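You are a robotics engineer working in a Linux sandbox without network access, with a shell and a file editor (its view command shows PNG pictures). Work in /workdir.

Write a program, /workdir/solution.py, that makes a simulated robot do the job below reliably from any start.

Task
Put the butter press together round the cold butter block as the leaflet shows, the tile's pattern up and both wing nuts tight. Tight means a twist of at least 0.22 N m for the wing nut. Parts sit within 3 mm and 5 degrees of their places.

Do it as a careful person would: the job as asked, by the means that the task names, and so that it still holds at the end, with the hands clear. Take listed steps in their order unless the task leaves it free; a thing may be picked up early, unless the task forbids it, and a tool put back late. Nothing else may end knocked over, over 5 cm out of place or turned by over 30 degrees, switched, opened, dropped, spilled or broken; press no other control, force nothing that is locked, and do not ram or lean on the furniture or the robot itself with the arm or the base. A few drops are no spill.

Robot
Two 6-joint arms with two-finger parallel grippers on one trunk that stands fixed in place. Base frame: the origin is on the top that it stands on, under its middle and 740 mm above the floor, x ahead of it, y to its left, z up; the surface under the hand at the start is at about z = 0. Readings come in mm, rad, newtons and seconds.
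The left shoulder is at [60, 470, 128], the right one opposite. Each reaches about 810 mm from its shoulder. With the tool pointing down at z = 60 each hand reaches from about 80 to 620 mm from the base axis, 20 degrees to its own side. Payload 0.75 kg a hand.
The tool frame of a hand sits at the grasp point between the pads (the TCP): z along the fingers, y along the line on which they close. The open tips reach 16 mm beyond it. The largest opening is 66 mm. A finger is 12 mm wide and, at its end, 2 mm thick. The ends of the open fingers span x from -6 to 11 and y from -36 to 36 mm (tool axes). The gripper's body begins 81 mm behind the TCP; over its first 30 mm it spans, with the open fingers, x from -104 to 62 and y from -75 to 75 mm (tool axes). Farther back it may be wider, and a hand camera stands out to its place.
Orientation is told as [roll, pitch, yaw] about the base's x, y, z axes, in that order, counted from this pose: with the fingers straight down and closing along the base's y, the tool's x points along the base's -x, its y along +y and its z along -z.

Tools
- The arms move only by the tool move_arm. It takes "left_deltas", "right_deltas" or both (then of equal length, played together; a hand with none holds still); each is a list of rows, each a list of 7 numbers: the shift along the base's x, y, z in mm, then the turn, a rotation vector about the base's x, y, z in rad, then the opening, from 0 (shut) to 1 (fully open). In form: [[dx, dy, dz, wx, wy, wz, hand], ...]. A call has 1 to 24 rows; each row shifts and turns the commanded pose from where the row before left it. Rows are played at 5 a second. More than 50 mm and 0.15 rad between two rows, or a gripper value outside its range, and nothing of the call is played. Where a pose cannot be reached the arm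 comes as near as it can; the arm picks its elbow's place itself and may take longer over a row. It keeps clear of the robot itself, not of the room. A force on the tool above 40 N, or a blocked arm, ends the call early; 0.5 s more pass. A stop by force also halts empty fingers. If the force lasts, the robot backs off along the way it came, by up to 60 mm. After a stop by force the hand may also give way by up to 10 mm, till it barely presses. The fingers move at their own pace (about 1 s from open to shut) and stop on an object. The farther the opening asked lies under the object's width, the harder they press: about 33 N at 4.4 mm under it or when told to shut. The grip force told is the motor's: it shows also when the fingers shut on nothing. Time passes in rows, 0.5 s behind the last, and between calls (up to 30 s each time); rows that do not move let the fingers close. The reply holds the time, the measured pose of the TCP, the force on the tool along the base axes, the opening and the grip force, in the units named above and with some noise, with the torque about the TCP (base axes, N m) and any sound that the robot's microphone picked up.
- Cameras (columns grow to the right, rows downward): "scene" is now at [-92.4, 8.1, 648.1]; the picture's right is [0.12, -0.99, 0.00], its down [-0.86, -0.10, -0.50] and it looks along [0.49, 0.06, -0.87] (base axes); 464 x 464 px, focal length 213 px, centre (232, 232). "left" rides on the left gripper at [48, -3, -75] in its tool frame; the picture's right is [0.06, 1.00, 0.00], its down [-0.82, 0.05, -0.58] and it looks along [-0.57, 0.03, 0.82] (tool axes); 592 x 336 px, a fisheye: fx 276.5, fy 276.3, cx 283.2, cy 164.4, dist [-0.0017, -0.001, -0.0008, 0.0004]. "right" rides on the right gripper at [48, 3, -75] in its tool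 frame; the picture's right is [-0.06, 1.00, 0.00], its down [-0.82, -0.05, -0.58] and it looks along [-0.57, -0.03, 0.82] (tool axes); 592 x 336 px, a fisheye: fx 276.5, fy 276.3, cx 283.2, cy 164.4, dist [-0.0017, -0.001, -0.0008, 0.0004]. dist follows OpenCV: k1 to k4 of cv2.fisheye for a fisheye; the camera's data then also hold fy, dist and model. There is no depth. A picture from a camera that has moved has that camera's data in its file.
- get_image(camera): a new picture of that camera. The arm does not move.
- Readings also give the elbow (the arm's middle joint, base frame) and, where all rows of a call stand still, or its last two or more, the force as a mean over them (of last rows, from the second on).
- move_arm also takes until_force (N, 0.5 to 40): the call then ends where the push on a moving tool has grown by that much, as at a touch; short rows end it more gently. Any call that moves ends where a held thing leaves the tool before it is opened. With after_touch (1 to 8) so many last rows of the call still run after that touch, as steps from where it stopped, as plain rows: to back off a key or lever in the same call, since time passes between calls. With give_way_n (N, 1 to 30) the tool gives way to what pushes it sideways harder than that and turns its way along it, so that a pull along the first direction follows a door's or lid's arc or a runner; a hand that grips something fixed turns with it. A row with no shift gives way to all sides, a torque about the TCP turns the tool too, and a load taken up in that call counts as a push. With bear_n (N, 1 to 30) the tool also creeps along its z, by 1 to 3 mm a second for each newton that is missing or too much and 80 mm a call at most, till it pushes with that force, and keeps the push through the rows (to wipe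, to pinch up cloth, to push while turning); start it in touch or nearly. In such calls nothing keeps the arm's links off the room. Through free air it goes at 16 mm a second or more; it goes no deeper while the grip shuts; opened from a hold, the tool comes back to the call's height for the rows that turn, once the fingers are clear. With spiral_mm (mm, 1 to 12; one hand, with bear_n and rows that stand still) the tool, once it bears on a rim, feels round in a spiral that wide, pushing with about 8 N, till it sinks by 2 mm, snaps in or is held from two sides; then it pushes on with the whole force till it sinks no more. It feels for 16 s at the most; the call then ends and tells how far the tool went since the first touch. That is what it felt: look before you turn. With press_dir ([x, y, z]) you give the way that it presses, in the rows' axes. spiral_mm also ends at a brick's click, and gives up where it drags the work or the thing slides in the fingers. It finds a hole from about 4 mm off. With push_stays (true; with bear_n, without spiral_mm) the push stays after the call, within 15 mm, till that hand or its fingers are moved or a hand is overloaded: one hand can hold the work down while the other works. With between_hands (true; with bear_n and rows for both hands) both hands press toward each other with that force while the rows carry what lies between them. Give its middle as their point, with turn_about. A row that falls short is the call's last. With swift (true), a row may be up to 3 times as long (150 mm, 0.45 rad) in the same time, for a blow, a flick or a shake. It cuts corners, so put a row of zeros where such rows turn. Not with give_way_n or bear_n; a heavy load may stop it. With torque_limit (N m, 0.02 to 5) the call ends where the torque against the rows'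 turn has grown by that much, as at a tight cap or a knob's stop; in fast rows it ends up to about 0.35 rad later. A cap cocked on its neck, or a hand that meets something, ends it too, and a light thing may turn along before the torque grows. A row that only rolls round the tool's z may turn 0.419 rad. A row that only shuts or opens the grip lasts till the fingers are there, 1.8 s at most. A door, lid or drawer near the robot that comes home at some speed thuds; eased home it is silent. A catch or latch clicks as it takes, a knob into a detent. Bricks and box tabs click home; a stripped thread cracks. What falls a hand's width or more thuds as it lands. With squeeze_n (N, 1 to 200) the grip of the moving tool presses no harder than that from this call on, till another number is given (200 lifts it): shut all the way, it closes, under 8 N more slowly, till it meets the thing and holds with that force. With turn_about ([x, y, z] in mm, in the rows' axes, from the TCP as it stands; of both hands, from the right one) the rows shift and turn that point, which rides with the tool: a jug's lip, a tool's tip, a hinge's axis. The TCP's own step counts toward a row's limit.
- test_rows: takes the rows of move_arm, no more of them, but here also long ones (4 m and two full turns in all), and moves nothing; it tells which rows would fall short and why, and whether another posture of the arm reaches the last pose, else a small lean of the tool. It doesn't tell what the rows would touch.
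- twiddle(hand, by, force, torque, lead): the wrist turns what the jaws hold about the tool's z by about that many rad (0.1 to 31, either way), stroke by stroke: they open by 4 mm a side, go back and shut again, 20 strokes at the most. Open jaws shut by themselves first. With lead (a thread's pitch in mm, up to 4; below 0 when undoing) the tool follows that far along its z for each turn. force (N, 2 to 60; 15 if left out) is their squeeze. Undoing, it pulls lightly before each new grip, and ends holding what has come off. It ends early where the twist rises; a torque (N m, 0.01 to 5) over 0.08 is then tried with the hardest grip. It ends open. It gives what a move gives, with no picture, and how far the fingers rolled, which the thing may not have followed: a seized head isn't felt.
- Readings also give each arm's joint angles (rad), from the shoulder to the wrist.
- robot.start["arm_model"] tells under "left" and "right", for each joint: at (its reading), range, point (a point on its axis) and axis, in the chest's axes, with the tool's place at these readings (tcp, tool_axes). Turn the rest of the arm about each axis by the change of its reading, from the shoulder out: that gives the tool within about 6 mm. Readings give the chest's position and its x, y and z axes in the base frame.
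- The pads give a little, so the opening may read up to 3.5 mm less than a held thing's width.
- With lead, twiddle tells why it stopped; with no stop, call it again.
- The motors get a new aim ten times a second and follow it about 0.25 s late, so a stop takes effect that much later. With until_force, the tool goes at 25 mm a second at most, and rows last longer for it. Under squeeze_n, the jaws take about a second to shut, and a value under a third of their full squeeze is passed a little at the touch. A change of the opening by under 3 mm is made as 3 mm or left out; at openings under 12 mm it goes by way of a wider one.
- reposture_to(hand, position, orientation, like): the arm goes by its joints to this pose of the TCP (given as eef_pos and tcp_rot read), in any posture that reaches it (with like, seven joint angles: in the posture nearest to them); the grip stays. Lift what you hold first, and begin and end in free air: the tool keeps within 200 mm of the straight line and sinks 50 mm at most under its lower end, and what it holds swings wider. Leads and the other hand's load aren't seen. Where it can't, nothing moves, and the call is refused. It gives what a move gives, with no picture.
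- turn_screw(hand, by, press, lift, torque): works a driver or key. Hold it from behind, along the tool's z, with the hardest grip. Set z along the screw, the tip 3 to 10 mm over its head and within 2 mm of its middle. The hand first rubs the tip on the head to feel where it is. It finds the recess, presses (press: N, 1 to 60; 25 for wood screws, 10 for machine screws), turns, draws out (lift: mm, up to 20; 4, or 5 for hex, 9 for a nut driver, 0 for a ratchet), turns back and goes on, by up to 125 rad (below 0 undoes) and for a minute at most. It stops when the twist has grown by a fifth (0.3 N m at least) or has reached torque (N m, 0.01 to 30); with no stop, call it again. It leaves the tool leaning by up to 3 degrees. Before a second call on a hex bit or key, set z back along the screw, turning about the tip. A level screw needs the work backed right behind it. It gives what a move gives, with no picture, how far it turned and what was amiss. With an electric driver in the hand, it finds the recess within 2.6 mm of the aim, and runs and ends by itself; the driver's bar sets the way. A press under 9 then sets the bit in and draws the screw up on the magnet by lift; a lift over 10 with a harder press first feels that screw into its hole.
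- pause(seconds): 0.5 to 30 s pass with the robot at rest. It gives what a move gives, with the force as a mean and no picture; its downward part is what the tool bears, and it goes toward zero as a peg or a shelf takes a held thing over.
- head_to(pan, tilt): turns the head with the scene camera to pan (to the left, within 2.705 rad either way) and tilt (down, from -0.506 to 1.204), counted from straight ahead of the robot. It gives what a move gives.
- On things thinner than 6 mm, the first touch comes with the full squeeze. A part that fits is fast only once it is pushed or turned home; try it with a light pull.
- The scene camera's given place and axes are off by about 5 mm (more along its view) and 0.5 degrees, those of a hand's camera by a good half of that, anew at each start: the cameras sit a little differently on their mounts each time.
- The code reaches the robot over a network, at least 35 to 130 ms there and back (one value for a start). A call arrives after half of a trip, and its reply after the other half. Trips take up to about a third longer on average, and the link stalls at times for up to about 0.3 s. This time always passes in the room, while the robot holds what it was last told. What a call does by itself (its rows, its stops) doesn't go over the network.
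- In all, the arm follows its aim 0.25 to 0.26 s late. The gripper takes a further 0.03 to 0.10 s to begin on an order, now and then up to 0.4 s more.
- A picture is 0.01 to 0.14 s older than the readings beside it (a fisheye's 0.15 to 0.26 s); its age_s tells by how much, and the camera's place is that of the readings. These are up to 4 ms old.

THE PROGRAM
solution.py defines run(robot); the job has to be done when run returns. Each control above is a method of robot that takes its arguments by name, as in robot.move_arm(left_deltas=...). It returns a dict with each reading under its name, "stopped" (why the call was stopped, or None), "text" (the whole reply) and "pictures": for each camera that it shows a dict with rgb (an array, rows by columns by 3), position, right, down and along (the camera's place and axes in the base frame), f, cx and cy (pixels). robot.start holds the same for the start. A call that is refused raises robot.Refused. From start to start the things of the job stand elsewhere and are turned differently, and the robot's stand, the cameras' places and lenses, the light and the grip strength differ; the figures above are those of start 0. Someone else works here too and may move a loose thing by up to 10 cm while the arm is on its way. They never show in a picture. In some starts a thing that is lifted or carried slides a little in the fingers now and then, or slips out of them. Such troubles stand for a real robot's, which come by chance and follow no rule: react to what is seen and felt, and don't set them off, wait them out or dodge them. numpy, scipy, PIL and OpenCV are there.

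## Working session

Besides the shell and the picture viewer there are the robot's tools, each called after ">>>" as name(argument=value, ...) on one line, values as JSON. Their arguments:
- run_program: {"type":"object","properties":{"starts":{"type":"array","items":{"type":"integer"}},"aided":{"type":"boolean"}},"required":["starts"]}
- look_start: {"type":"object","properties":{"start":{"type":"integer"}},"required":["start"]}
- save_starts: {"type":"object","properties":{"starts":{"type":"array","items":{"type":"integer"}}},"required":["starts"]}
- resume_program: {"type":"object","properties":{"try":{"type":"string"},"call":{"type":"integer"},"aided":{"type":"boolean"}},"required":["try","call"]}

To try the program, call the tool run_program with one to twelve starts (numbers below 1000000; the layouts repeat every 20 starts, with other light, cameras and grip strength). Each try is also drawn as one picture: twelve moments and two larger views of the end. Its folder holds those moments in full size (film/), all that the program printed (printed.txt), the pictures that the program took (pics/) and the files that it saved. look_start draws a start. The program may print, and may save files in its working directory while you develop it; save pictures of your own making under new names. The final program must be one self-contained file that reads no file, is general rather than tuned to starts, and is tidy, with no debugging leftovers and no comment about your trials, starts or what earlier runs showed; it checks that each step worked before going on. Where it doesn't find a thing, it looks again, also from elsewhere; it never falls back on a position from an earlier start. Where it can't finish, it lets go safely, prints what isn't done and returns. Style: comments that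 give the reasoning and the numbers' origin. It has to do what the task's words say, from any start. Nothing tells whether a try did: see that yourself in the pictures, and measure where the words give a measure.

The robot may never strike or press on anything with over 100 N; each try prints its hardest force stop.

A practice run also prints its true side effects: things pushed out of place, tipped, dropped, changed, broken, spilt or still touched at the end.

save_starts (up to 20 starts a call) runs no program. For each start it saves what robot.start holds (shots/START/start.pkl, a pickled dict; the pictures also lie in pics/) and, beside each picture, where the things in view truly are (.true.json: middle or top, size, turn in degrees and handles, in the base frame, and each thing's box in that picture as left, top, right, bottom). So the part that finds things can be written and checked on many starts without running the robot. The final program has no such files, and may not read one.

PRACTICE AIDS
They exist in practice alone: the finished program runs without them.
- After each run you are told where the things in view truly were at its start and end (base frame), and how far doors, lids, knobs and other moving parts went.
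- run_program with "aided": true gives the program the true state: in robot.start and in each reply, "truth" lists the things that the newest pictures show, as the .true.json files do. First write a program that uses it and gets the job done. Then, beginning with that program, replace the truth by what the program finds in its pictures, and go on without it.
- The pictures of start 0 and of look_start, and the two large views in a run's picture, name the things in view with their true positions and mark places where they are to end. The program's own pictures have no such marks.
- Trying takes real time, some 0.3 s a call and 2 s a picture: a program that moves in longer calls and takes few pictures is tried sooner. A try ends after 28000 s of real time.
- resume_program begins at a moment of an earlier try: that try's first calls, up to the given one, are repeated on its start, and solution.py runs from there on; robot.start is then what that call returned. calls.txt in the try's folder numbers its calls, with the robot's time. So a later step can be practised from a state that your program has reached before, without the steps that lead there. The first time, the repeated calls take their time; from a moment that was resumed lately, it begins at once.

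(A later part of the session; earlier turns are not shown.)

```bash
cd /workdir/dev; cat p5_table.py
```

```text
from p4_hand import *  # DEV

# ---------------------------------------------------------------------------
# The table: where things are, and where there is room
# ---------------------------------------------------------------------------

# Views (x, y outward, yaw toward the middle, lean) in which a hand sees every
# spot of its half of the table, and of the middle, at least twice.
VIEWS = [(150, 410, 1.2, -0.3), (190, 370, -0.1, -0.3), (370, 390, -0.6, -0.3), (430, 360, -0.5, -0.3),
         (320, 300, -0.8, -0.3), (280, 200, 0.0, -0.3), (360, 150, 1.0, -0.3), (320, 130, 1.8, -0.3),
         (230, 110, 1.2, -0.3), (250, 160, 0.7, 0.3)]


def column(radius, height):
    return np.array([apply(spin, (radius, 0, z)) for spin in ring(radius // 2) for z in range(0, height + 1, 15)])


# No hand gets at a thing so near to the head's post, or to an arm's foot.
POST_ROOM, FOOT_RADIUS = 90, 122
# Points on that post, round that foot, on the pegs' holder round each of its
# holes, and in the gripper's room.
POST, ARM_FOOT, HOLDER = column(27, 450), column(FOOT_RADIUS, 60), column(16, 15) + (0, 0, 11)
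GRIPPER = np.mgrid[-100:70:20, -70:71:20, -200:20:20].reshape(3, -1).T
GRIPPER = GRIPPER[gripper_depth(GRIPPER, FULL_OPENING) > 0]

# The doubt about the base's pose when a hand comes to it in a new posture.
ROUGHLY = (0.01, 0.01, 0.01, 3, 3, 2)

# A pose for the tool with its cost, the width that it meets there, its opening
# on the way, the pose of the part that it takes, and whether it has to feel
# for the ground.
Grip = namedtuple("Grip", "cost tool width opening place low", defaults=[0, FULL_OPENING, None, False])


def grid(hand, cell, first=-160, last=630):
    """Points on the table, from beyond its middle to a hand's own side."""
    ys = np.sort(hand.outward * np.arange(first, last, cell))
    return np.stack(np.meshgrid(np.arange(40, 640, cell), ys, 0.0, indexing="ij"), -1)[:, :, 0]


def fit_freely(picture, shape, guess, doubt):
    """A fit that owes nothing to its guess."""
    return fit([picture], shape, search([picture], shape, guess, doubt).place, ANY_POSE)


def is_plain(found):
    """Whether a fit is good enough to calibrate by."""
    return found.score > 0.6 and found.share > 0.3


def best_views(pictures, shape, place, count=4):
    """The pictures that show the most of a shape at a pose."""
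    worth = {picture: picture.outline(shape, place)[3] / distance(picture.camera, place) ** 2 for picture in pictures}
    return sorted(pictures, key=worth.get)[-count:]


class Table:
    def __init__(self, robot):
        self.robot, readings = robot, dict(robot.start)
        self.hands = self.right, self.left = [Hand(robot, side, readings) for side in ("right", "left")]
        self.mats, self.leaflet, self.holes = [], None, []
        self.loose, self.placed = [], []
        # Spots where a kind was thought to be, and was not.
        self.blanks = []
        # The tool's poses in all grips and near looks so far. If one of them
        # has to be done again, it is best done from elsewhere.
        self.tried = []
        # Where a part went astray last.
        self.astray = np.zeros(3)
        self.random = np.random.default_rng(0)

    def other(self, hand):
        return self.left if hand is self.right else self.right

    def hand_for(self, kind):
        return self.left if kind.side == "left" else self.right

    def hand_to_fetch(self, part, hand):
        """A hand, unless it can hardly reach a part and the other is nearer."""
        return hand if hand.gap(part.middle) < max(self.other(hand).gap(part.middle), 570) else self.other(hand)

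    # -- Room ---------------------------------------------------------------

    def ground(self, points):
        """The height of what is under points: the table, a mat, or the press."""
        base = flat(self.right.base)
        tops = [(MAT, flat(mat)) for mat in self.mats] + [(SLAB, base)]
        tops += [(part.kind.shape, base @ part.place) for part in self.placed]
        return np.max([np.all(np.abs(apply(inv(place), points) - shape.middle)[..., :2] < shape.half[:2] + 1.5, -1)
                       * (place[2, 3] + shape.middle[2] + shape.half[2]) for shape, place in tops], 0)

    def press(self, hand, *but):
        """The shape and pose of the base, and of the parts that are put in."""
        parts = [(part.kind.shape, hand.base @ part.place) for part in self.placed if part not in but]
        return [(BASE, hand.base), *parts]

    def things(self, hand, *but):
        """The same with the loose parts."""
        return self.press(hand, *but) + [(part.kind.shape, part.place) for part in self.loose if part not in but]

    def obstacles(self, hand, *but):
        """Points of all that a hand must keep clear of."""
        return np.vstack([apply(place, shape.points[::2]) for shape, place in self.things(hand, *but)]
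                         + [HOLDER + hole for hole in self.holes]
                         + [apply(self.leaflet, CARD), POST, ARM_FOOT + hand.shoulder * (1, 1, 0),
                            apply(self.other(hand).tool, GRIPPER)])

    def trouble(self, hand, tool, opening, obstacles):
        """How much speaks against a pose: up to 5 is nothing to worry about."""
        depth = gripper_depth(apply(inv(tool), obstacles), opening).max()
        corners = apply(tool, BODY_CORNERS)
        depth = max(depth, 5 - np.min(corners[:, 2] - self.ground(corners)))
        again = sum(distance(tool, old) < 10 and np.sum(tool[:3, :3] * old[:3, :3]) > 2.98 for old in self.tried)
        return hand.strain(tool) + 2 * max(depth + 5, 0) + 10 * max(depth, 0) + 5 * again

    def choose(self, hand, grips, *but):
        """The best of some grips, with its trouble added to its cost."""
        obstacles, best = self.obstacles(hand, *but), Grip(np.inf, None)
        for grip in sorted(grips, key=lambda grip: grip.cost):
            if grip.cost < best.cost:
                cost = grip.cost + self.trouble(hand, grip.tool, grip.opening, obstacles)
                best = grip._replace(cost=cost) if cost < best.cost else best
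        return best

    def go(self, hand, goal, opening=None):
        """Travels to a pose, as low as 15 mm of room all round allows, so that
        a load that slips has no long fall."""
        obstacles = self.obstacles(hand)

        def is_clear(tool):
            clear = gripper_depth(apply(inv(tool), obstacles), FULL_OPENING).max() < -15
            if hand.held:
                shape = hand.held.shape
                beyond = np.abs(apply(inv(tool @ hand.grip), obstacles) - shape.middle) - shape.half
                clear &= beyond.max(1).min() > 15
            return clear

        # The boards stand 72 mm high; no loose part is higher, wherever it is.
        height = next((height for height in (90, 125)
                       if all(is_clear(hand.true(aim)) for aim in hand.route(goal, height)[1])), CLEAR_HEIGHT)
        hand.travel(goal, opening, height)

    # -- The first look round -----------------------------------------------

    def view(self, hand, x, y, yaw, lean, vary):
        """Goes to a survey view, or to one somewhat off it."""
        x, y, z, yaw = np.array([x, y, 240, yaw]) + vary * self.random.uniform(-1, 1, 4) * (25, 25, 20, 0.3)
        hand.travel(shift(x, y * hand.outward, z) @ pointing_down(-yaw * hand.outward, lean), FULL_OPENING)

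    def sight_base(self, hand, pictures):
        """Sightings of the base. Each one betters the hand's calibration, and
        with that the guess for the next."""
        hits = [(*scan([picture], BASE, np.eye(4), grid(hand, 4), 1)[0], picture) for picture in pictures]
        views = []
        for _, place, picture in sorted(hits, key=lambda hit: -hit[0]):
            if not views:
                # Both hands must mean the same end of it.
                if self.other(hand).base is not None and (inv(self.other(hand).base) @ place)[0, 0] < 0:
                    place = place @ turn(z=np.pi)
                found = fit_freely(picture, BASE, place, [0.04, 0.04, 0.03, 5, 5, 8])
            else:
                found = fit_freely(picture, BASE, hand.base, [0.015, 0.015, 0.025, 7, 7, 3])
            if is_plain(found):
                views.append(sighting(picture, BASE, found))
                hand.base, = calibrate([hand], [(BASE, views)])
                hand.update(pictures)
        log("base", hand.side, len(views))
        return views

    def sight_mat(self, hand, pictures):
        # The table's corner looks much like one.
        place = best_of(search(best_views(pictures, MAT, place), MAT, place, [0.005, 0.005, 0.03, 4, 4, 2])
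                        for _, place in scan(pictures, MAT, np.eye(4), grid(hand, 4, 140), 6)).place
        fits = {picture: fit_freely(picture, MAT, place, [0.005, 0.005, 0.005, 2, 2, 2]) for picture in pictures}
        return [sighting(picture, MAT, found) for picture, found in fits.items() if is_plain(found)]

    def survey(self):
        """Calibrates both hands on the base and the mats, and finds all things."""
        pictures, base, mats = {}, [], []
        for hand in self.hands:
            hand.park()
        for hand in self.hands:
            for vary in (0, 1, 1):
                pictures[hand] = []
                for view in VIEWS:
                    self.view(hand, *view, vary)
                    pictures[hand].append(hand.snap())
                hand.park()
                hand.find_mount(pictures[hand])
                views, mat = self.sight_base(hand, pictures[hand]), self.sight_mat(hand, pictures[hand])
                if len(views) > 1 and len(mat) > 1:
                    break
            else:
                raise Mishap(f"the {hand.side} hand does not find the base and its mat")
            base += views
            mats.append((MAT, mat))
        base, *self.mats = calibrate(self.hands, [(BASE, base), *mats])
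        for hand in self.hands:
            hand.base = base
            hand.update(pictures[hand])
        # The leaflet faces the robot from some 200 mm behind the base.
        guess = shift(x=base[0, 3] + 195)
        views = best_views(sum(pictures.values(), []), LEAFLET, guess, 5)
        found = search(views, LEAFLET, guess, [0.001, 0.001, 0.02, 35, 45, 0.1], 8, 40000)
        self.leaflet = found.place
        log("leaflet", found.score, mm(found.place), "base", mm(base), *[(hand.offsets * 1e3).round() for hand in self.hands])
        for hand in self.hands:
            self.find_parts(hand, pictures[hand])
        self.holes = [part.middle * (1, 1, 0) for part in self.loose if part.kind.shape is PEG]

    # -- Finding parts ------------------------------------------------------

    def missing(self, kind):
        held = sum(hand.held is kind for hand in self.hands)
        return len(kind.seats) - held - sum(part.kind is kind for part in self.loose + self.placed)

    def may_be(self, hand, part, pictures):
        """Whether a fit may be a true part. The base's recess has the very
        outline of the tile, but such a tile would lie deep in the wood."""
        sunk = BASE.holds(apply(inv(hand.base), part.points + (0, 0, 5))).mean() > 0.1
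        return (not sunk and part.has_colour(pictures)
                and hand.gap(part.middle) > FOOT_RADIUS and np.hypot(*part.middle[:2]) > POST_ROOM)

    def suspects(self, hand, pictures, kind, rests, known):
        """What looks like a part of a kind in some pictures, as (score, part).
        Known things are blanked out of them first."""
        # The table ends some 140 mm beside the mats.
        last = max(np.max(hand.outward * apply(mat, MAT.points)[:, 1]) for mat in self.mats) + 130
        shape, ground, found = kind.shape, grid(hand, 2, last=last), []
        ground[..., 2] = self.ground(ground)
        known = [apply(place, other.points[other.points[:, 2] < 70]) for other, place in known]
        for picture, points in product(pictures, [apply(self.leaflet, CARD), *known]):
            picture.free = picture.cover(points)
        pictures = kind.shown(pictures)
        for rest in rests:
            turns = min(kind.alike(rest), 2)
            for _, place in scan(pictures, shape, rest, ground, self.missing(kind) + 3, turns, kind.tint):
                # A mat's edge tilts a part that lies across it.
                tilt = min(6 / shape.half[0], 0.12)
                views = best_views(pictures, shape, place)
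                seen = search(views, shape, place, [tilt, tilt, 0.06, 2, 2, 2], 2, 3000)
                part = Part(kind, seen.place)
                if self.may_be(hand, part, views):
                    found.append((seen.score * min(seen.share / 0.6, 1), part))
        # From so far off, a part shows less plainly than from near by.
        return [(score, part) for score, part in found if score > kind.plain - 0.15]

    def find_parts(self, hand, pictures):
        """Notes the parts that are laid out on a hand's side, the largest first."""
        for kind in sorted(KINDS, key=lambda kind: -kind.shape.half.max()):
            if self.hand_for(kind) is hand:
                rests = [rest for rest, _ in kind.rests][:None if kind.shape in (COLLAR, NUT) else 1]
                suspects = self.suspects(hand, pictures, kind, rests, self.things(hand))
                for _, part in sorted(suspects, key=lambda pair: -pair[0]):
                    is_new = all(np.linalg.norm(part.middle - other.middle) > 22 for other in self.loose)
                    if is_new and self.missing(kind):
                        log(" found", kind.name, _, part.middle.round(), slope(part.place), DEV.truth(part))
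                        self.loose.append(part)

    def look_for(self, kind):
        """Looks round till a part of a kind is found and borne out from near
        by. What is nearest to where it went astray comes first."""
        near, rests = self.astray, [rest for rest, _ in kind.rests]

        def promise(pair):
            score, part = pair
            blanks = sum(other is kind and np.linalg.norm(spot - part.middle) < 20 for other, spot in self.blanks)
            return score - 0.25 * blanks - min(np.hypot(*(part.middle - near)[:2]), 400) / 1500

        # It may lie on the table or the base; failing that, on other parts.
        others = [part for part in self.placed if part.kind is not kind]
        for under, hand in product(([], others), sorted(self.hands, key=lambda hand: hand.gap(near))):
            self.other(hand).park()
            pictures, known = [], self.things(hand, *under)[1:]
            for view in sorted(VIEWS, key=lambda view: np.hypot(view[0] - near[0], view[1] * hand.outward - near[1])):
                self.view(hand, *view, vary=1)
                pictures.append(hand.look())
                if len(pictures) in (5, len(VIEWS)):
                    suspects = [pair for pair in self.suspects(hand, pictures, kind, rests, known)
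                                if self.hand_to_fetch(pair[1], hand) is hand]
                    for _ in range(min(len(suspects), 2)):
                        score, part = max(suspects, key=promise)
                        log(" suspect", kind.name, score, promise((score, part)), part.middle.round(), slope(part.place), DEV.truth(part))
                        self.blanks.append((kind, part.middle))
                        if self.inspect(hand, part):
                            return self.loose.append(part)
        raise Mishap(f"a {kind.name} is nowhere to be seen")

    def look_at(self, hand, part, before=None):
        """Goes to where a hand sees a part obliquely and with little in the
        way, from another side than in a picture before."""
        shape, things = part.kind.shape, self.things(hand, part)
        rise = max(part.points[:, 2].max() - part.middle[2] + 45, 55)
        views = []
        for yaw, lean in product(np.arange(16) * np.pi / 8, (0, 0.3, 0.6)):
            tool = shift(*part.middle) @ pointing_down(yaw, lean) @ shift(20, 0, -17 - rise)
            eye = (tool @ hand.mount)[:3, 3]
            points = apply(part.place, shape.edges(apply(inv(part.place), eye))[0][::4])
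            hidden = [other.hides(apply(inv(place), points), apply(inv(place), eye)) for other, place in things]
            alike = max(np.cos(heading(tool) - heading(before.read)) + 0.2, 0) if before else 0
            cost = lean + 20 * np.any(hidden, 0).mean() + 20 * alike
            views += [Grip(cost + higher / 4, shift(z=higher) @ tool) for higher in (0, 100)]
        self.tried.append(self.choose(hand, views).tool)
        self.go(hand, self.tried[-1], FULL_OPENING)

    def inspect(self, hand, part):
        """Finds just how a loose part lies, from near by and from two sides.
        Tells whether it is there."""
        kind, shape, pictures = part.kind, part.kind.shape, []
        for _ in range(2):
            self.look_at(hand, part, *pictures)
            pictures.append(hand.look())
            pictures[-1].others = self.things(hand, part)
        pictures, tilt = kind.shown(pictures), min(4 / shape.half[0], 0.12)
        found = search(pictures, shape, part.place, [tilt, tilt, tilt, 4, 4, 3])
        if shape in (COLLAR, NUT) or found.score < kind.plain:
            turns = [spin @ rest for rest, _ in kind.rests
                     for spin in ring(16 // kind.alike(rest) + 1, 2 * np.pi / kind.alike(rest))]
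            found = best_of([found, orient(pictures, shape, part.middle, turns, [0.12, 0.12, 0.12, 5, 5, 4])])
        for picture in pictures: DEV.draw(self, picture, shape, found.place)  # DEV
        log(" seen", found.score, (apply(found.place, shape.middle) - part.middle).round(), "slope", slope(found.place), DEV.truth(Part(kind, found.place)))
        if found.score < kind.plain or not self.may_be(hand, Part(kind, found.place), pictures):
            return False
        part.place = found.place
        # A slope is an error of the fit if the ground is even, or if it is slight.
        if slope(part.place) < (0.35 if np.ptp(self.ground(part.points)) == 0 else 2.5 / shape.half[0]):
            part.place = shift(*part.middle) @ turn(z=heading(part.place)) @ shift(*-shape.middle)
        return True

    def lose(self, part):
        self.loose.remove(part)
        self.blanks.append((part.kind, part.middle))
        self.astray = part.middle
        raise Mishap(f"the {part.kind.name} is not where it was")

    # -- Looking at the press -----------------------------------------------

    def load(self, hand):
        """The pose of what a hand holds, counted from the base."""
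        return inv(hand.base) @ hand.tool @ hand.grip

    def hide(self, picture, but=None):
        """Tells a picture what stands in the way, all but a part or a hand's load."""
        picture.others = self.press(picture.hand, but) + [(hand.held.shape, picture.hand.base @ self.load(hand))
                                                          for hand in self.hands if hand.held and hand is not but]
        return picture

    def single_out_base(self, picture):
        """Readies a picture for finding the base, and returns the shape to
        look for. The bar hides much of the base, so it has to stand in for that."""
        bar = next((part for part in self.placed if part.kind.shape is BAR), None)
        self.hide(picture, bar).others.pop(0)
        return BASE_AND_BAR if bar else BASE

    def see_base(self, hand, doubt=(0.006, 0.006, 0.008, 2, 2, 1.5)):
        """Takes a picture, and from it where the base is for this hand."""
        picture = hand.look()
        shape = self.single_out_base(picture)
        found = search([picture], shape, hand.base, doubt)
        for widen in (4, 10):
            if found.score < 0.6:
                rough = search([picture], shape, hand.base, np.multiply(doubt, [1, 1, widen, widen, widen, 1]), 8)
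                moved = search([picture], shape, rough.place, doubt)
                found = moved if moved.score > found.score + 0.12 else found
        if found.score < 0.6 or distance(found.place, hand.base) > 4: log("  base", hand.side, found.score, mm(inv(hand.base) @ found.place))  # DEV
        DEV.draw(self, picture, shape, found.place)  # DEV
        if found.score < 0.38:
            raise Mishap("the base is not where it was")
        hand.base = found.place
        return picture

    def find_base(self):
        """Looks for the base from above, wherever it may have got to."""
        for hand in self.hands:
            self.other(hand).park()
            for view in VIEWS[::-1]:
                self.view(hand, *view, vary=1)
                picture, known = hand.look(), hand.base
                for _, place in [(0, known)] + scan([picture], BASE, np.eye(4), grid(hand, 4), 2):
                    hand.base = place @ turn(z=np.pi * ((inv(known) @ place)[0, 0] < 0))
                    found = search([picture], self.single_out_base(picture), hand.base, [0.01, 0.01, 0.04, 5, 5, 2])
                    hand.base = known
                    if found.score > 0.62 and found.share > 0.2:
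                        return self.base_moved(hand, found.place)
        raise Mishap("the base is nowhere to be seen")

    def base_moved(self, hand, place):
        self.other(hand).base = flat(place @ inv(hand.base) @ self.other(hand).base)
        hand.base = place
```

```bash
cd /workdir/dev; cat p6_job.py | sed -n 1,330p
```

```text
from p5_table import *  # DEV

# ---------------------------------------------------------------------------
# The job
# ---------------------------------------------------------------------------

ATTEMPTS = 8
# A push of 2 N finds a rim, and is too light to turn a part in the fingers.
FEEL = dict(bear_n=2.0, press_dir=[0, 0, -1])
# A full grip on the very edge of a part shoots it away like a pip.
GENTLE = 12
# The costs of a grip at which the fingers come within about 2 mm of something
# else, and at which the room that they need is 12 mm short.
CRAMPED, HOPELESS = 30, 160
# The offsets across the wiggle, in mm, at which a part is tried in turn.
ACROSS = (0, -1.2, 1.5, 0, 3, -2.2, 1.5, 0)
# The fingers go into the base's two slots, leaning so that the body passes the rods.
BASE_GRIPS = [flip @ tips(x=x, z=23, lean=lean) for x, lean in ((0, 0.19), (-45, -0.2)) for flip in ring(2)]
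# The fingers turn a nut by its hub. Once that slips, they catch its wings.
ON_HUB = tips(x=-4, z=5)
# The twist to be read on a tight nut, in N m. The task asks for 0.22; the
# reading holds some 0.1 of the wrist's friction, and peaks of 0.4 come and go.
TIGHT = 0.7


def screwed(angle):
    """How a nut moves when it is turned clockwise."""
    return shift(z=-PITCH * angle / (2 * np.pi)) @ turn(z=-angle)


def prying(path, grip):
    """How much it pries the fingers open to drag the base along a path. Its
    friction acts some 80 mm from its middle, and the fingers bear half the
    twist of a turn on the spot. Held near one end, it trails round by itself."""
    steps = np.linalg.inv(path[:-1]) @ path[1:]
    x, y, arc = steps[:, 0, 3], steps[:, 1, 3], 80 * steps[:, 1, 0]
    twist = np.abs(arc - y * grip[0, 3] / 80) / np.sqrt(x * x + y * y + arc * arc + 1)
    return 20 * np.sum(np.maximum(twist - 0.4, 0) ** 2)


class Job(Table):

    # -- Sliding the base to where both arms reach all of it ----------------

    def awkward(self, base):
        """Beyond 520 mm from its shoulder a hand can hardly point down, and
        the gripper needs room between the near rod and the post."""
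        far = [self.hand_for(kind).gap((base @ seat)[:, 3]) - 520 for kind in KINDS for seat in kind.seats]
        near = [135 - np.linalg.norm(apply(base, (i * ROD_X, 0, 0))[:2]) for i in BOTH]
        return np.sum(np.square(np.maximum(far + near + near, 0))) / 50

    def plan_slide(self):
        """The hand, its grip, and the poses of the base on a clear way to the
        best free spot; nothing if that is hardly better than where it is."""
        start = flat(self.right.base)
        points = np.vstack([part.points[::3] for part in self.loose] + [apply(mat, MAT.points) for mat in self.mats]
                           + [apply(self.leaflet, CARD[CARD[:, 2] < 30]), POST[POST[:, 2] < 10]])

        def crowded(base):
            room = np.max(np.abs(apply(inv(base), points)[:, :2]) - BASE.half[:2], 1).min()
            return max(18 - room, 0) ** 2 / 10

        goal = min((shift(x, y) @ turn(z=yaw) for x, y, yaw in product(
            range(200, 251, 10), range(-10, 61, 10), np.arange(-0.5, 0, 0.1))),
            key=lambda base: self.awkward(base) + crowded(base))
        log("slide", self.awkward(start), "->", self.awkward(goal), crowded(goal), mm(goal))
        if self.awkward(start) < self.awkward(goal) + 15:
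            return None
        def plan(x, y, yaw, end):
            via, path = shift(x, y) @ between(start, end, 0.5) @ turn(z=yaw), [start]
            for a, b in ((start, via), (via, end)):
                count = int(max(distance(a, b) / 12, abs(heading(inv(a) @ b)) / 0.08)) + 1
                path += [between(a, b, (i + 1) / count) for i in range(count)]
            return len(path) / 3 + sum(map(crowded, path)) + min(prying(path, grip) for grip in BASE_GRIPS), path

        detours = product(range(-60, 61, 15), range(-60, 61, 15), np.arange(-3, 4) / 6, goal @ ring(2))
        _, path = min((plan(*detour) for detour in detours), key=lambda pair: pair[0])
        hand, grip = min(product(self.hands, BASE_GRIPS), key=lambda pair: prying(path, pair[1])
                         + max(pair[0].strain(base @ pair[1]) for base in path))
        log(" plan", _, len(path), hand.side, max(hand.strain(base @ grip) for base in path), grip[0, 3], np.array([prying(path, grip) for grip in BASE_GRIPS]))
        return hand, grip, path[1:]

    def slide_base(self):
        for _ in range(3):
            plan = self.plan_slide()
            if plan is None:
                break
            self.drag(*plan)
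        for hand in self.hands:
            hand.base = hand.base @ turn(z=np.pi * (hand.base[0, 0] < 0))
        if self.awkward(self.right.base) > 150:
            raise Mishap("the base does not come within reach")

    def drag(self, hand, grip, path):
        self.other(hand).park()
        self.go(hand, shift(z=45) @ hand.base @ grip, 62)
        self.see_base(hand)
        if distance(hand.base, path[0]) > 30:
            raise Mishap("the base has been moved")
        hand.settle(shift(z=14) @ hand.base @ grip, within=1, tries=3)
        hand.play([hand.command(shift(z=-1.5) @ hand.base @ grip)], pace=5, still=2)
        log(" at grip", mm(inv(hand.base @ grip) @ hand.tool), hand.force)
        hand.play([], 0, still=6, squeeze_n=200)
        hand.aim, grip = hand.read(), inv(hand.base) @ hand.tool
        # The soft arm trails by up to 50 mm, so the command takes a lead. In z
        # it neither presses the base down nor lets the fingers creep out.
        lead, now = np.zeros(4), hand.base
        for wanted in path + path[-1:] * 3:
            risen = now[2, 3] - hand.base[2, 3]
            lead[2] += np.clip(0.4 * hand.force[2] - 2 * max(risen - 0.5, 0), -4, 4)
            hand.play([hand.command(shift(*lead[:3]) @ wanted @ grip @ turn(z=-lead[3]))], pace=8, still=1)
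            log("   step", mm(inv(wanted) @ hand.tool @ inv(grip)), lead, hand.width, hand.force)
            if hand.width < 50:
                break
            now = shift(*hand.tool[:3, 3]) @ turn(z=heading(hand.tool @ inv(grip))) @ shift(*-grip[:3, 3])
            lead += 0.6 * np.r_[(wanted @ grip - hand.tool)[:2, 3], 0, heading(inv(now) @ wanted)]
        log(" dragged", mm(inv(wanted) @ now), lead, hand.force, hand.width)
        self.base_moved(hand, flat(now))
        hand.play([hand.command(shift(z=3 + 12 * (hand.width < 50)) @ hand.base @ grip)], pace=10, still=2)
        hand.play([], 62, still=4)
        hand.slide((0, 0, 60), FULL_OPENING, pace=8)
        # The base slips in the fingers, by up to 0.2 rad and 15 mm.
        before = hand.base
        for doubt in ([0.001, 0.001, 0.12, 10, 6, 0.1], [0.01, 0.01, 0.02, 3, 3, 1.5]):
            self.see_base(hand, doubt)
        seen, hand.base = hand.base, before
        self.base_moved(hand, seen)
        log(" base now", mm(seen), DEV.truth(None))

    # -- Taking a part ------------------------------------------------------

    def above_ground(self, tool, *widths):
        """A pose, raised as far as the fingertips need while they close."""
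        corners = apply(tool, [finger(TIP_CORNERS, side, width) for side in BOTH for width in widths])
        return shift(z=max(np.max(self.ground(corners) + 0.5 - corners[..., 2]), 0)) @ tool

    def final_grips(self, part):
        """Grips that take a part the way it is put in, if need be with the
        fingers barely open."""
        kind = part.kind
        if slope(part.place) < 0.8:
            for spin, (cost, opening) in product(ring(kind.symmetry), [(0, kind.opening), (12, kind.width + 5)]):
                tool = part.place @ spin @ kind.grip
                raised = self.above_ground(tool, kind.width, opening)
                # Every grip is some 10 mm deep.
                cost += distance(tool, raised) + 30 * max(distance(tool, raised) - 6, 0) + 10 * abs(tool[2, 1])
                yield Grip(cost, raised, kind.width, opening, part.place @ spin)

    def turning_grips(self, part, urge):
        """Grips that pinch a part at some lean, to set it down at another. The
        greater the urge, the more it counts that this gets it nearer to upright."""
        kind, leans = part.kind, np.arange(-0.9, 0.91, 0.1)
        ups = np.array([pointing_down(0, lean)[2, :3] for lean in leans])
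        for ends in apply(part.place, np.reshape(kind.pinches, (-1, 2, 3))):
            for a, b in (ends, ends[::-1]):
                width = np.linalg.norm(b - a)
                x, y, z = (b - a) / width
                for roll, lean in product([0, z / 2, z], leans) if abs(z) < 0.45 else ():
                    # The tips' lower corner goes 8 mm below the pinch, if it can.
                    attitude = turn(z=np.arctan2(-x, y)) @ turn(x=roll) @ pointing_down(0, lean)
                    tool = shift(*(a + b) / 2 - (0, 0, 8)) @ attitude @ shift(-4 - np.clip(10 * lean, -5, 5), 0, -17)
                    raised = self.above_ground(tool, width, width + 5)
                    depth = 9.5 - distance(tool, raised) - abs(z - roll) * width / 2
                    left_to_do = np.min(kind.unrest(ups @ (inv(tool) @ part.place)[:3, :3]) + 3 * leans ** 2)
                    yield Grip(max(4 - depth, 0) ** 2 / 2 + 25 * abs(z - roll) + urge * left_to_do + lean ** 2,
                               raised, width, width + kind.room, part.place, depth < 5)

    def grasp(self, hand, part, grip):
        kind, shape = part.kind, part.kind.shape
        self.tried.append(grip.tool)
        self.go(hand, shift(z=32) @ grip.tool, min(grip.opening + 10, FULL_OPENING))
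        hand.settle(shift(z=20) @ grip.tool, within=1.5, tries=3)
        # A last look from the very posture of the grip. It tells little of depth.
        picture = hand.look()
        picture.others = self.things(hand, part)
        found = search(kind.shown([picture]), shape, grip.place, [0.01, 0.01, 0.01, 1.5, 1.5, 1.5])
        DEV.draw(self, picture, shape, found.place)  # DEV
        moved = shift(*(apply(found.place, shape.middle) - part.middle) * (1, 1, 0.5))
        log(" near", found.score, moved[:3, 3])
        if found.score < kind.plain - 0.1:
            self.lose(part)
        part.place, tool = moved @ grip.place, moved @ grip.tool
        hand.play(hand.line(hand.aim, hand.command(tool)), grip.opening, pace=8, still=2, until_force=18)
        if grip.low:
            hand.play([], grip.width + 5, still=2)
            hand.play([], still=3, **FEEL)
            hand.slide((0, 0, 2), still=0)
        at = mm(inv(tool) @ hand.tool)  # DEV
        hand.play([], 0, still=8, squeeze_n=min(kind.squeeze, GENTLE) if grip.low else kind.squeeze)
        log(" shut", hand.width, at, hand.force)
        if hand.width < 4:
            self.lose(part)
        if abs(hand.width + 1 - grip.width) > 5:
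            raise Mishap(f"the fingers did not close on the {kind.name}")
        self.loose.remove(part)
        hand.held, hand.grip, hand.span = kind, inv(tool) @ part.place, hand.width
        hand.hold(inv(hand.tool) @ part.place)
        hand.rise(35)

    def free_spot(self, hand):
        """A spot with room for the load and the fingers, on even ground and
        within easy reach. Pale parts show best on a mat, and only what lies
        between the mats is sure to be table."""
        radius = np.linalg.norm(hand.held.shape.half)
        rims = np.vstack([apply(mat, MAT.points)[:, :2] for mat in self.mats])
        spots, sides = grid(hand, 15).reshape(-1, 3), ConvexHull(rims).equations
        spots = spots[np.all(spots[:, :2] @ sides[:, :2].T + sides[:, 2] < -radius / 2, 1)]
        spots[:, 2] = self.ground(spots)
        room = KDTree(self.obstacles(hand)[:, :2]).query(spots[:, :2])[0] - radius
        to_edge = KDTree(rims).query(spots[:, :2])[0]
        off = np.abs(np.linalg.norm((spots - hand.shoulder)[:, :2], axis=1) - 350)
        cost = (4 * np.maximum(30 - room, 0) - np.minimum(room, 100) / 2 + 3 * np.maximum(radius + 10 - to_edge, 0)
                + (off / 25) ** 2 + 40 * (spots[:, 2] == 0))
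        return spots[cost.argmin()]

    def lay_down(self, hand):
        """Sets the load down on a free spot: upright if the arm can lean far
        enough, else lying across the arm, ready for the next grip."""
        kind, shape = hand.held, hand.held.shape
        picture = hand.look()
        found = search([picture], shape, hand.tool @ hand.grip, [0.06, 0.06, 0.06, 2, 2, 2])
        DEV.draw(self, picture, shape, found.place)  # DEV
        log(" in hand", found.score, mm(inv(hand.tool @ hand.grip) @ found.place))
        if found.score > 0.55:
            hand.grip = inv(hand.tool) @ found.place
        spot = self.free_spot(hand)
        outward, opening, grips = (spot - hand.shoulder)[:2], hand.width + 2 + kind.room, []
        for yaw, lean in product(np.arange(16) * np.pi / 8, np.arange(-1, 1.01, 0.04)):
            part = Part(kind, pointing_down(yaw, lean) @ hand.grip)
            down = shift(*spot - (*part.middle[:2], part.points[:, 2].min()))
            tool = self.above_ground(down @ pointing_down(yaw, lean), hand.width, opening)
            cost = kind.unrest(part.place[2, :3]) + 5 * abs(part.place[:2, 2] @ outward) / np.linalg.norm(outward)
            grips.append(Grip(cost + distance(tool, down), tool, hand.width, opening))
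        cost, tool, *_ = self.choose(hand, grips)
        part = Part(kind, tool @ hand.grip)
        log(" lay", cost, spot, "slope", slope(part.place), "lean", np.arcsin(-tool[2, 0]))
        self.go(hand, shift(z=25) @ tool)
        hand.settle(shift(z=10) @ tool, within=2, tries=2)
        hand.held = None
        self.loose.append(part)
        hand.play([hand.command(shift(z=-0.5) @ tool)], pace=4, still=2)
        hand.play([], hand.width + 8, still=5)
        hand.play([], opening, still=2)
        if shape is END_BOARD:
            # A finger may be in a notch that is open only below.
            hand.slide(-25 * hand.tool[:3, 2], pace=5)
        hand.rise(40)
        return part

    def best_grip(self, hand, part, urge, *gone):
        """The best grip on a part, were some others gone, and whether it is
        the one for putting it in."""
        final = self.choose(hand, self.final_grips(part), part, *gone)
        turning = self.choose(hand, self.turning_grips(part, urge) if final.cost > 10 else [], part, *gone)
        log(" grips", final.cost, turning.cost, turning.width, turning.low, *[other.kind.name for other in gone])
        return (final, True) if final.cost < turning.cost + 10 else (turning, False)

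    def pick(self, hand, part, may_make_room=True):
        """Takes a part the way it is put in. If need be, it first moves a
        neighbour out of the way, or turns the part over."""
        for urge in range(1, 7):
            if not self.inspect(hand, part):
                self.lose(part)
            grip, is_final = self.best_grip(hand, part, urge)
            if grip.cost > CRAMPED + 10 * urge and may_make_room:
                costs = {other: self.best_grip(hand, part, urge, other)[0].cost for other in self.loose
                         if other is not part and np.linalg.norm(other.middle - part.middle) < 160}
                if min(costs.values(), default=np.inf) < grip.cost - 20:
                    self.pick(hand, min(costs, key=costs.get), False)
                    self.lay_down(hand)
                    continue
            if grip.cost > HOPELESS:
                break
            self.grasp(hand, part, grip)
            if is_final:
                return
            part = self.lay_down(hand)
        raise Mishap(f"there is no grip on the {part.kind.name}")

    # -- Putting a part in --------------------------------------------------

    def watch(self, hand):
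        """Brings a hand to where it sees the press obliquely, from its side."""
        back = tips(x=-185, z=60, lean=0.7)
        views = [Grip(cost, flat(hand.base) @ turn(z=-angle * hand.outward) @ back)
                 for cost, angle in ((0, 0.95), (2, 0.75), (2, 1.15), (8, 1.3), (10, 2.0), (10, 2.2))]
        view = self.choose(hand, views).tool
        if distance(hand.tool, view) > 20:
            # It stays among the tried poses only if the hand fails to get there.
            self.tried.append(view)
            self.go(hand, view, FULL_OPENING)
            self.tried.pop()
            hand.slide((0, 0, 0))
            self.see_base(hand, ROUGHLY)

    def measure(self, hand, low=False):
        """Sees where the base is, and how the load sits in the fingers. A
        hand's own camera sees the boards edge on, so the other one helps."""
        kind = hand.held
        if hand.has_lost():
            raise Mishap(f"the {kind.name} has slipped")
        # From low down, fingers and parts hide too much of the base.
        picture = hand.look() if low and kind.own_eye else self.see_base(hand, [0.002, 0.002, 0.006, 1.5, 1.5, 0.5])
        if not kind.own_eye:
            picture = self.see_base(self.other(hand))
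            mask_fingers(picture, picture.hand.base @ inv(hand.base) @ hand.tool, hand.width)
        # The pads centre the load, so the doubt lies in the plane between them;
        # but a nut can spin on its round hub.
        base, doubt = picture.hand.base, np.array([0.006, 0.06, 0.12 if kind.shape is NUT else 0.006, 3, 0.3, 2])
        found = search([self.hide(picture, hand)], kind.shape, base @ self.load(hand), doubt)
        if found.score < 0.65:
            slid = search([picture], kind.shape, base @ self.load(hand), 3 * doubt, 8)
            found = slid if slid.score > found.score + 0.1 else found
        DEV.draw(self, picture, kind.shape, found.place)  # DEV
        grip = inv(hand.tool) @ hand.base @ inv(base) @ found.place
        log(" held", found.score, found.share, mm(inv(hand.grip) @ grip))
        if found.score > kind.plain and found.share > 0.2:
            hand.hold(grip)

    def over(self, hand, seat):
        """The load's pose, counted from its seat."""
        return inv(seat) @ self.load(hand)

    def feel_in(self, hand, seat, lean, sweep):
        """Rests the leaning load on the rim and wiggles it till it sinks. The
        wiggle is wider than the arm's play, and sets it upright on the way."""
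        kind = hand.held
        hand.play([], still=4, **FEEL)
        log(" press", mm(self.over(hand, seat)), hand.force)
        foot = flat(hand.base) @ shift(*(inv(hand.base) @ hand.tool @ hand.foot)[:3, 3])
```

```bash
cd /workdir/dev; cat t74.py; echo ------; cat t63.py; echo -----; cat t76.py; echo ----; cat t78.py
```

```text
from t63 import *
import time
run=sys.argv[1]
r=harness.Replay(run);job=begin(r);DEV.draw=staticmethod(lambda *a:None);t=time.time()
job.survey();print(time.time()-t)
------
"""caches the survey pictures of a run"""
from aid import *
import io,contextlib,pickle
class Got(BaseException): pass
def survey(run):
    r=harness.Replay(run);job=begin(r);DEV.draw=staticmethod(lambda *a:None);P={}
    old=Table.find_parts
    def fp(self,hand,pictures): P[hand.side]=pictures
    Table.find_parts=fp
    with contextlib.redirect_stdout(io.StringIO()): job.survey()
    Table.find_parts=old
    return job,P,r.truths
def cached(run):
    f=f'/tmp/sv_{run}.pkl'
    class Pk(pickle.Pickler):
        def persistent_id(s,o):
            if isinstance(o,harness.Replay): return 'robot'
            for i,k in enumerate(KINDS):
                if o is k: return str(i)
    class U(pickle.Unpickler):
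        def persistent_load(s,i): return None if i=='robot' else KINDS[int(i)]
    if not os.path.exists(f):
        x=survey(run)
        with open(f,'wb') as o: Pk(o).dump(x)
    return U(open(f,'rb')).load()
if __name__=='__main__':
    for run in sys.argv[1:]:
        try: cached(run)
        except BaseException as e: print(run,'no',repr(e)[:50])
-----
from mock import *
import glob,time
seen=set()
for f in sorted(glob.glob('/workdir/runs/04[3-5]_*/cp_survey.pkl'))[::-1]:
    run=f.split('/')[-2];n=int(run.split('start')[1])%20
    if n in seen: continue
    seen.add(n);job=make(run,'survey');t=time.time();print('##',n,mm(job.right.base)[2:5],end=' ');job.plan_slide();print(round(time.time()-t,1))
----
from t63 import *
from dv import show,tile
job,P,tr=cached('045_start141')
pics=P['right'];place=[p for p in __import__('mock').make('045_start141','survey').loose if p.middle[2]>35 and p.kind.shape is COLLAR][0].place
tile([show(p,[(COLLAR,place)],4,(320,260)) for p in pics if len(p.outline(COLLAR,place)[0])>10],3)
```

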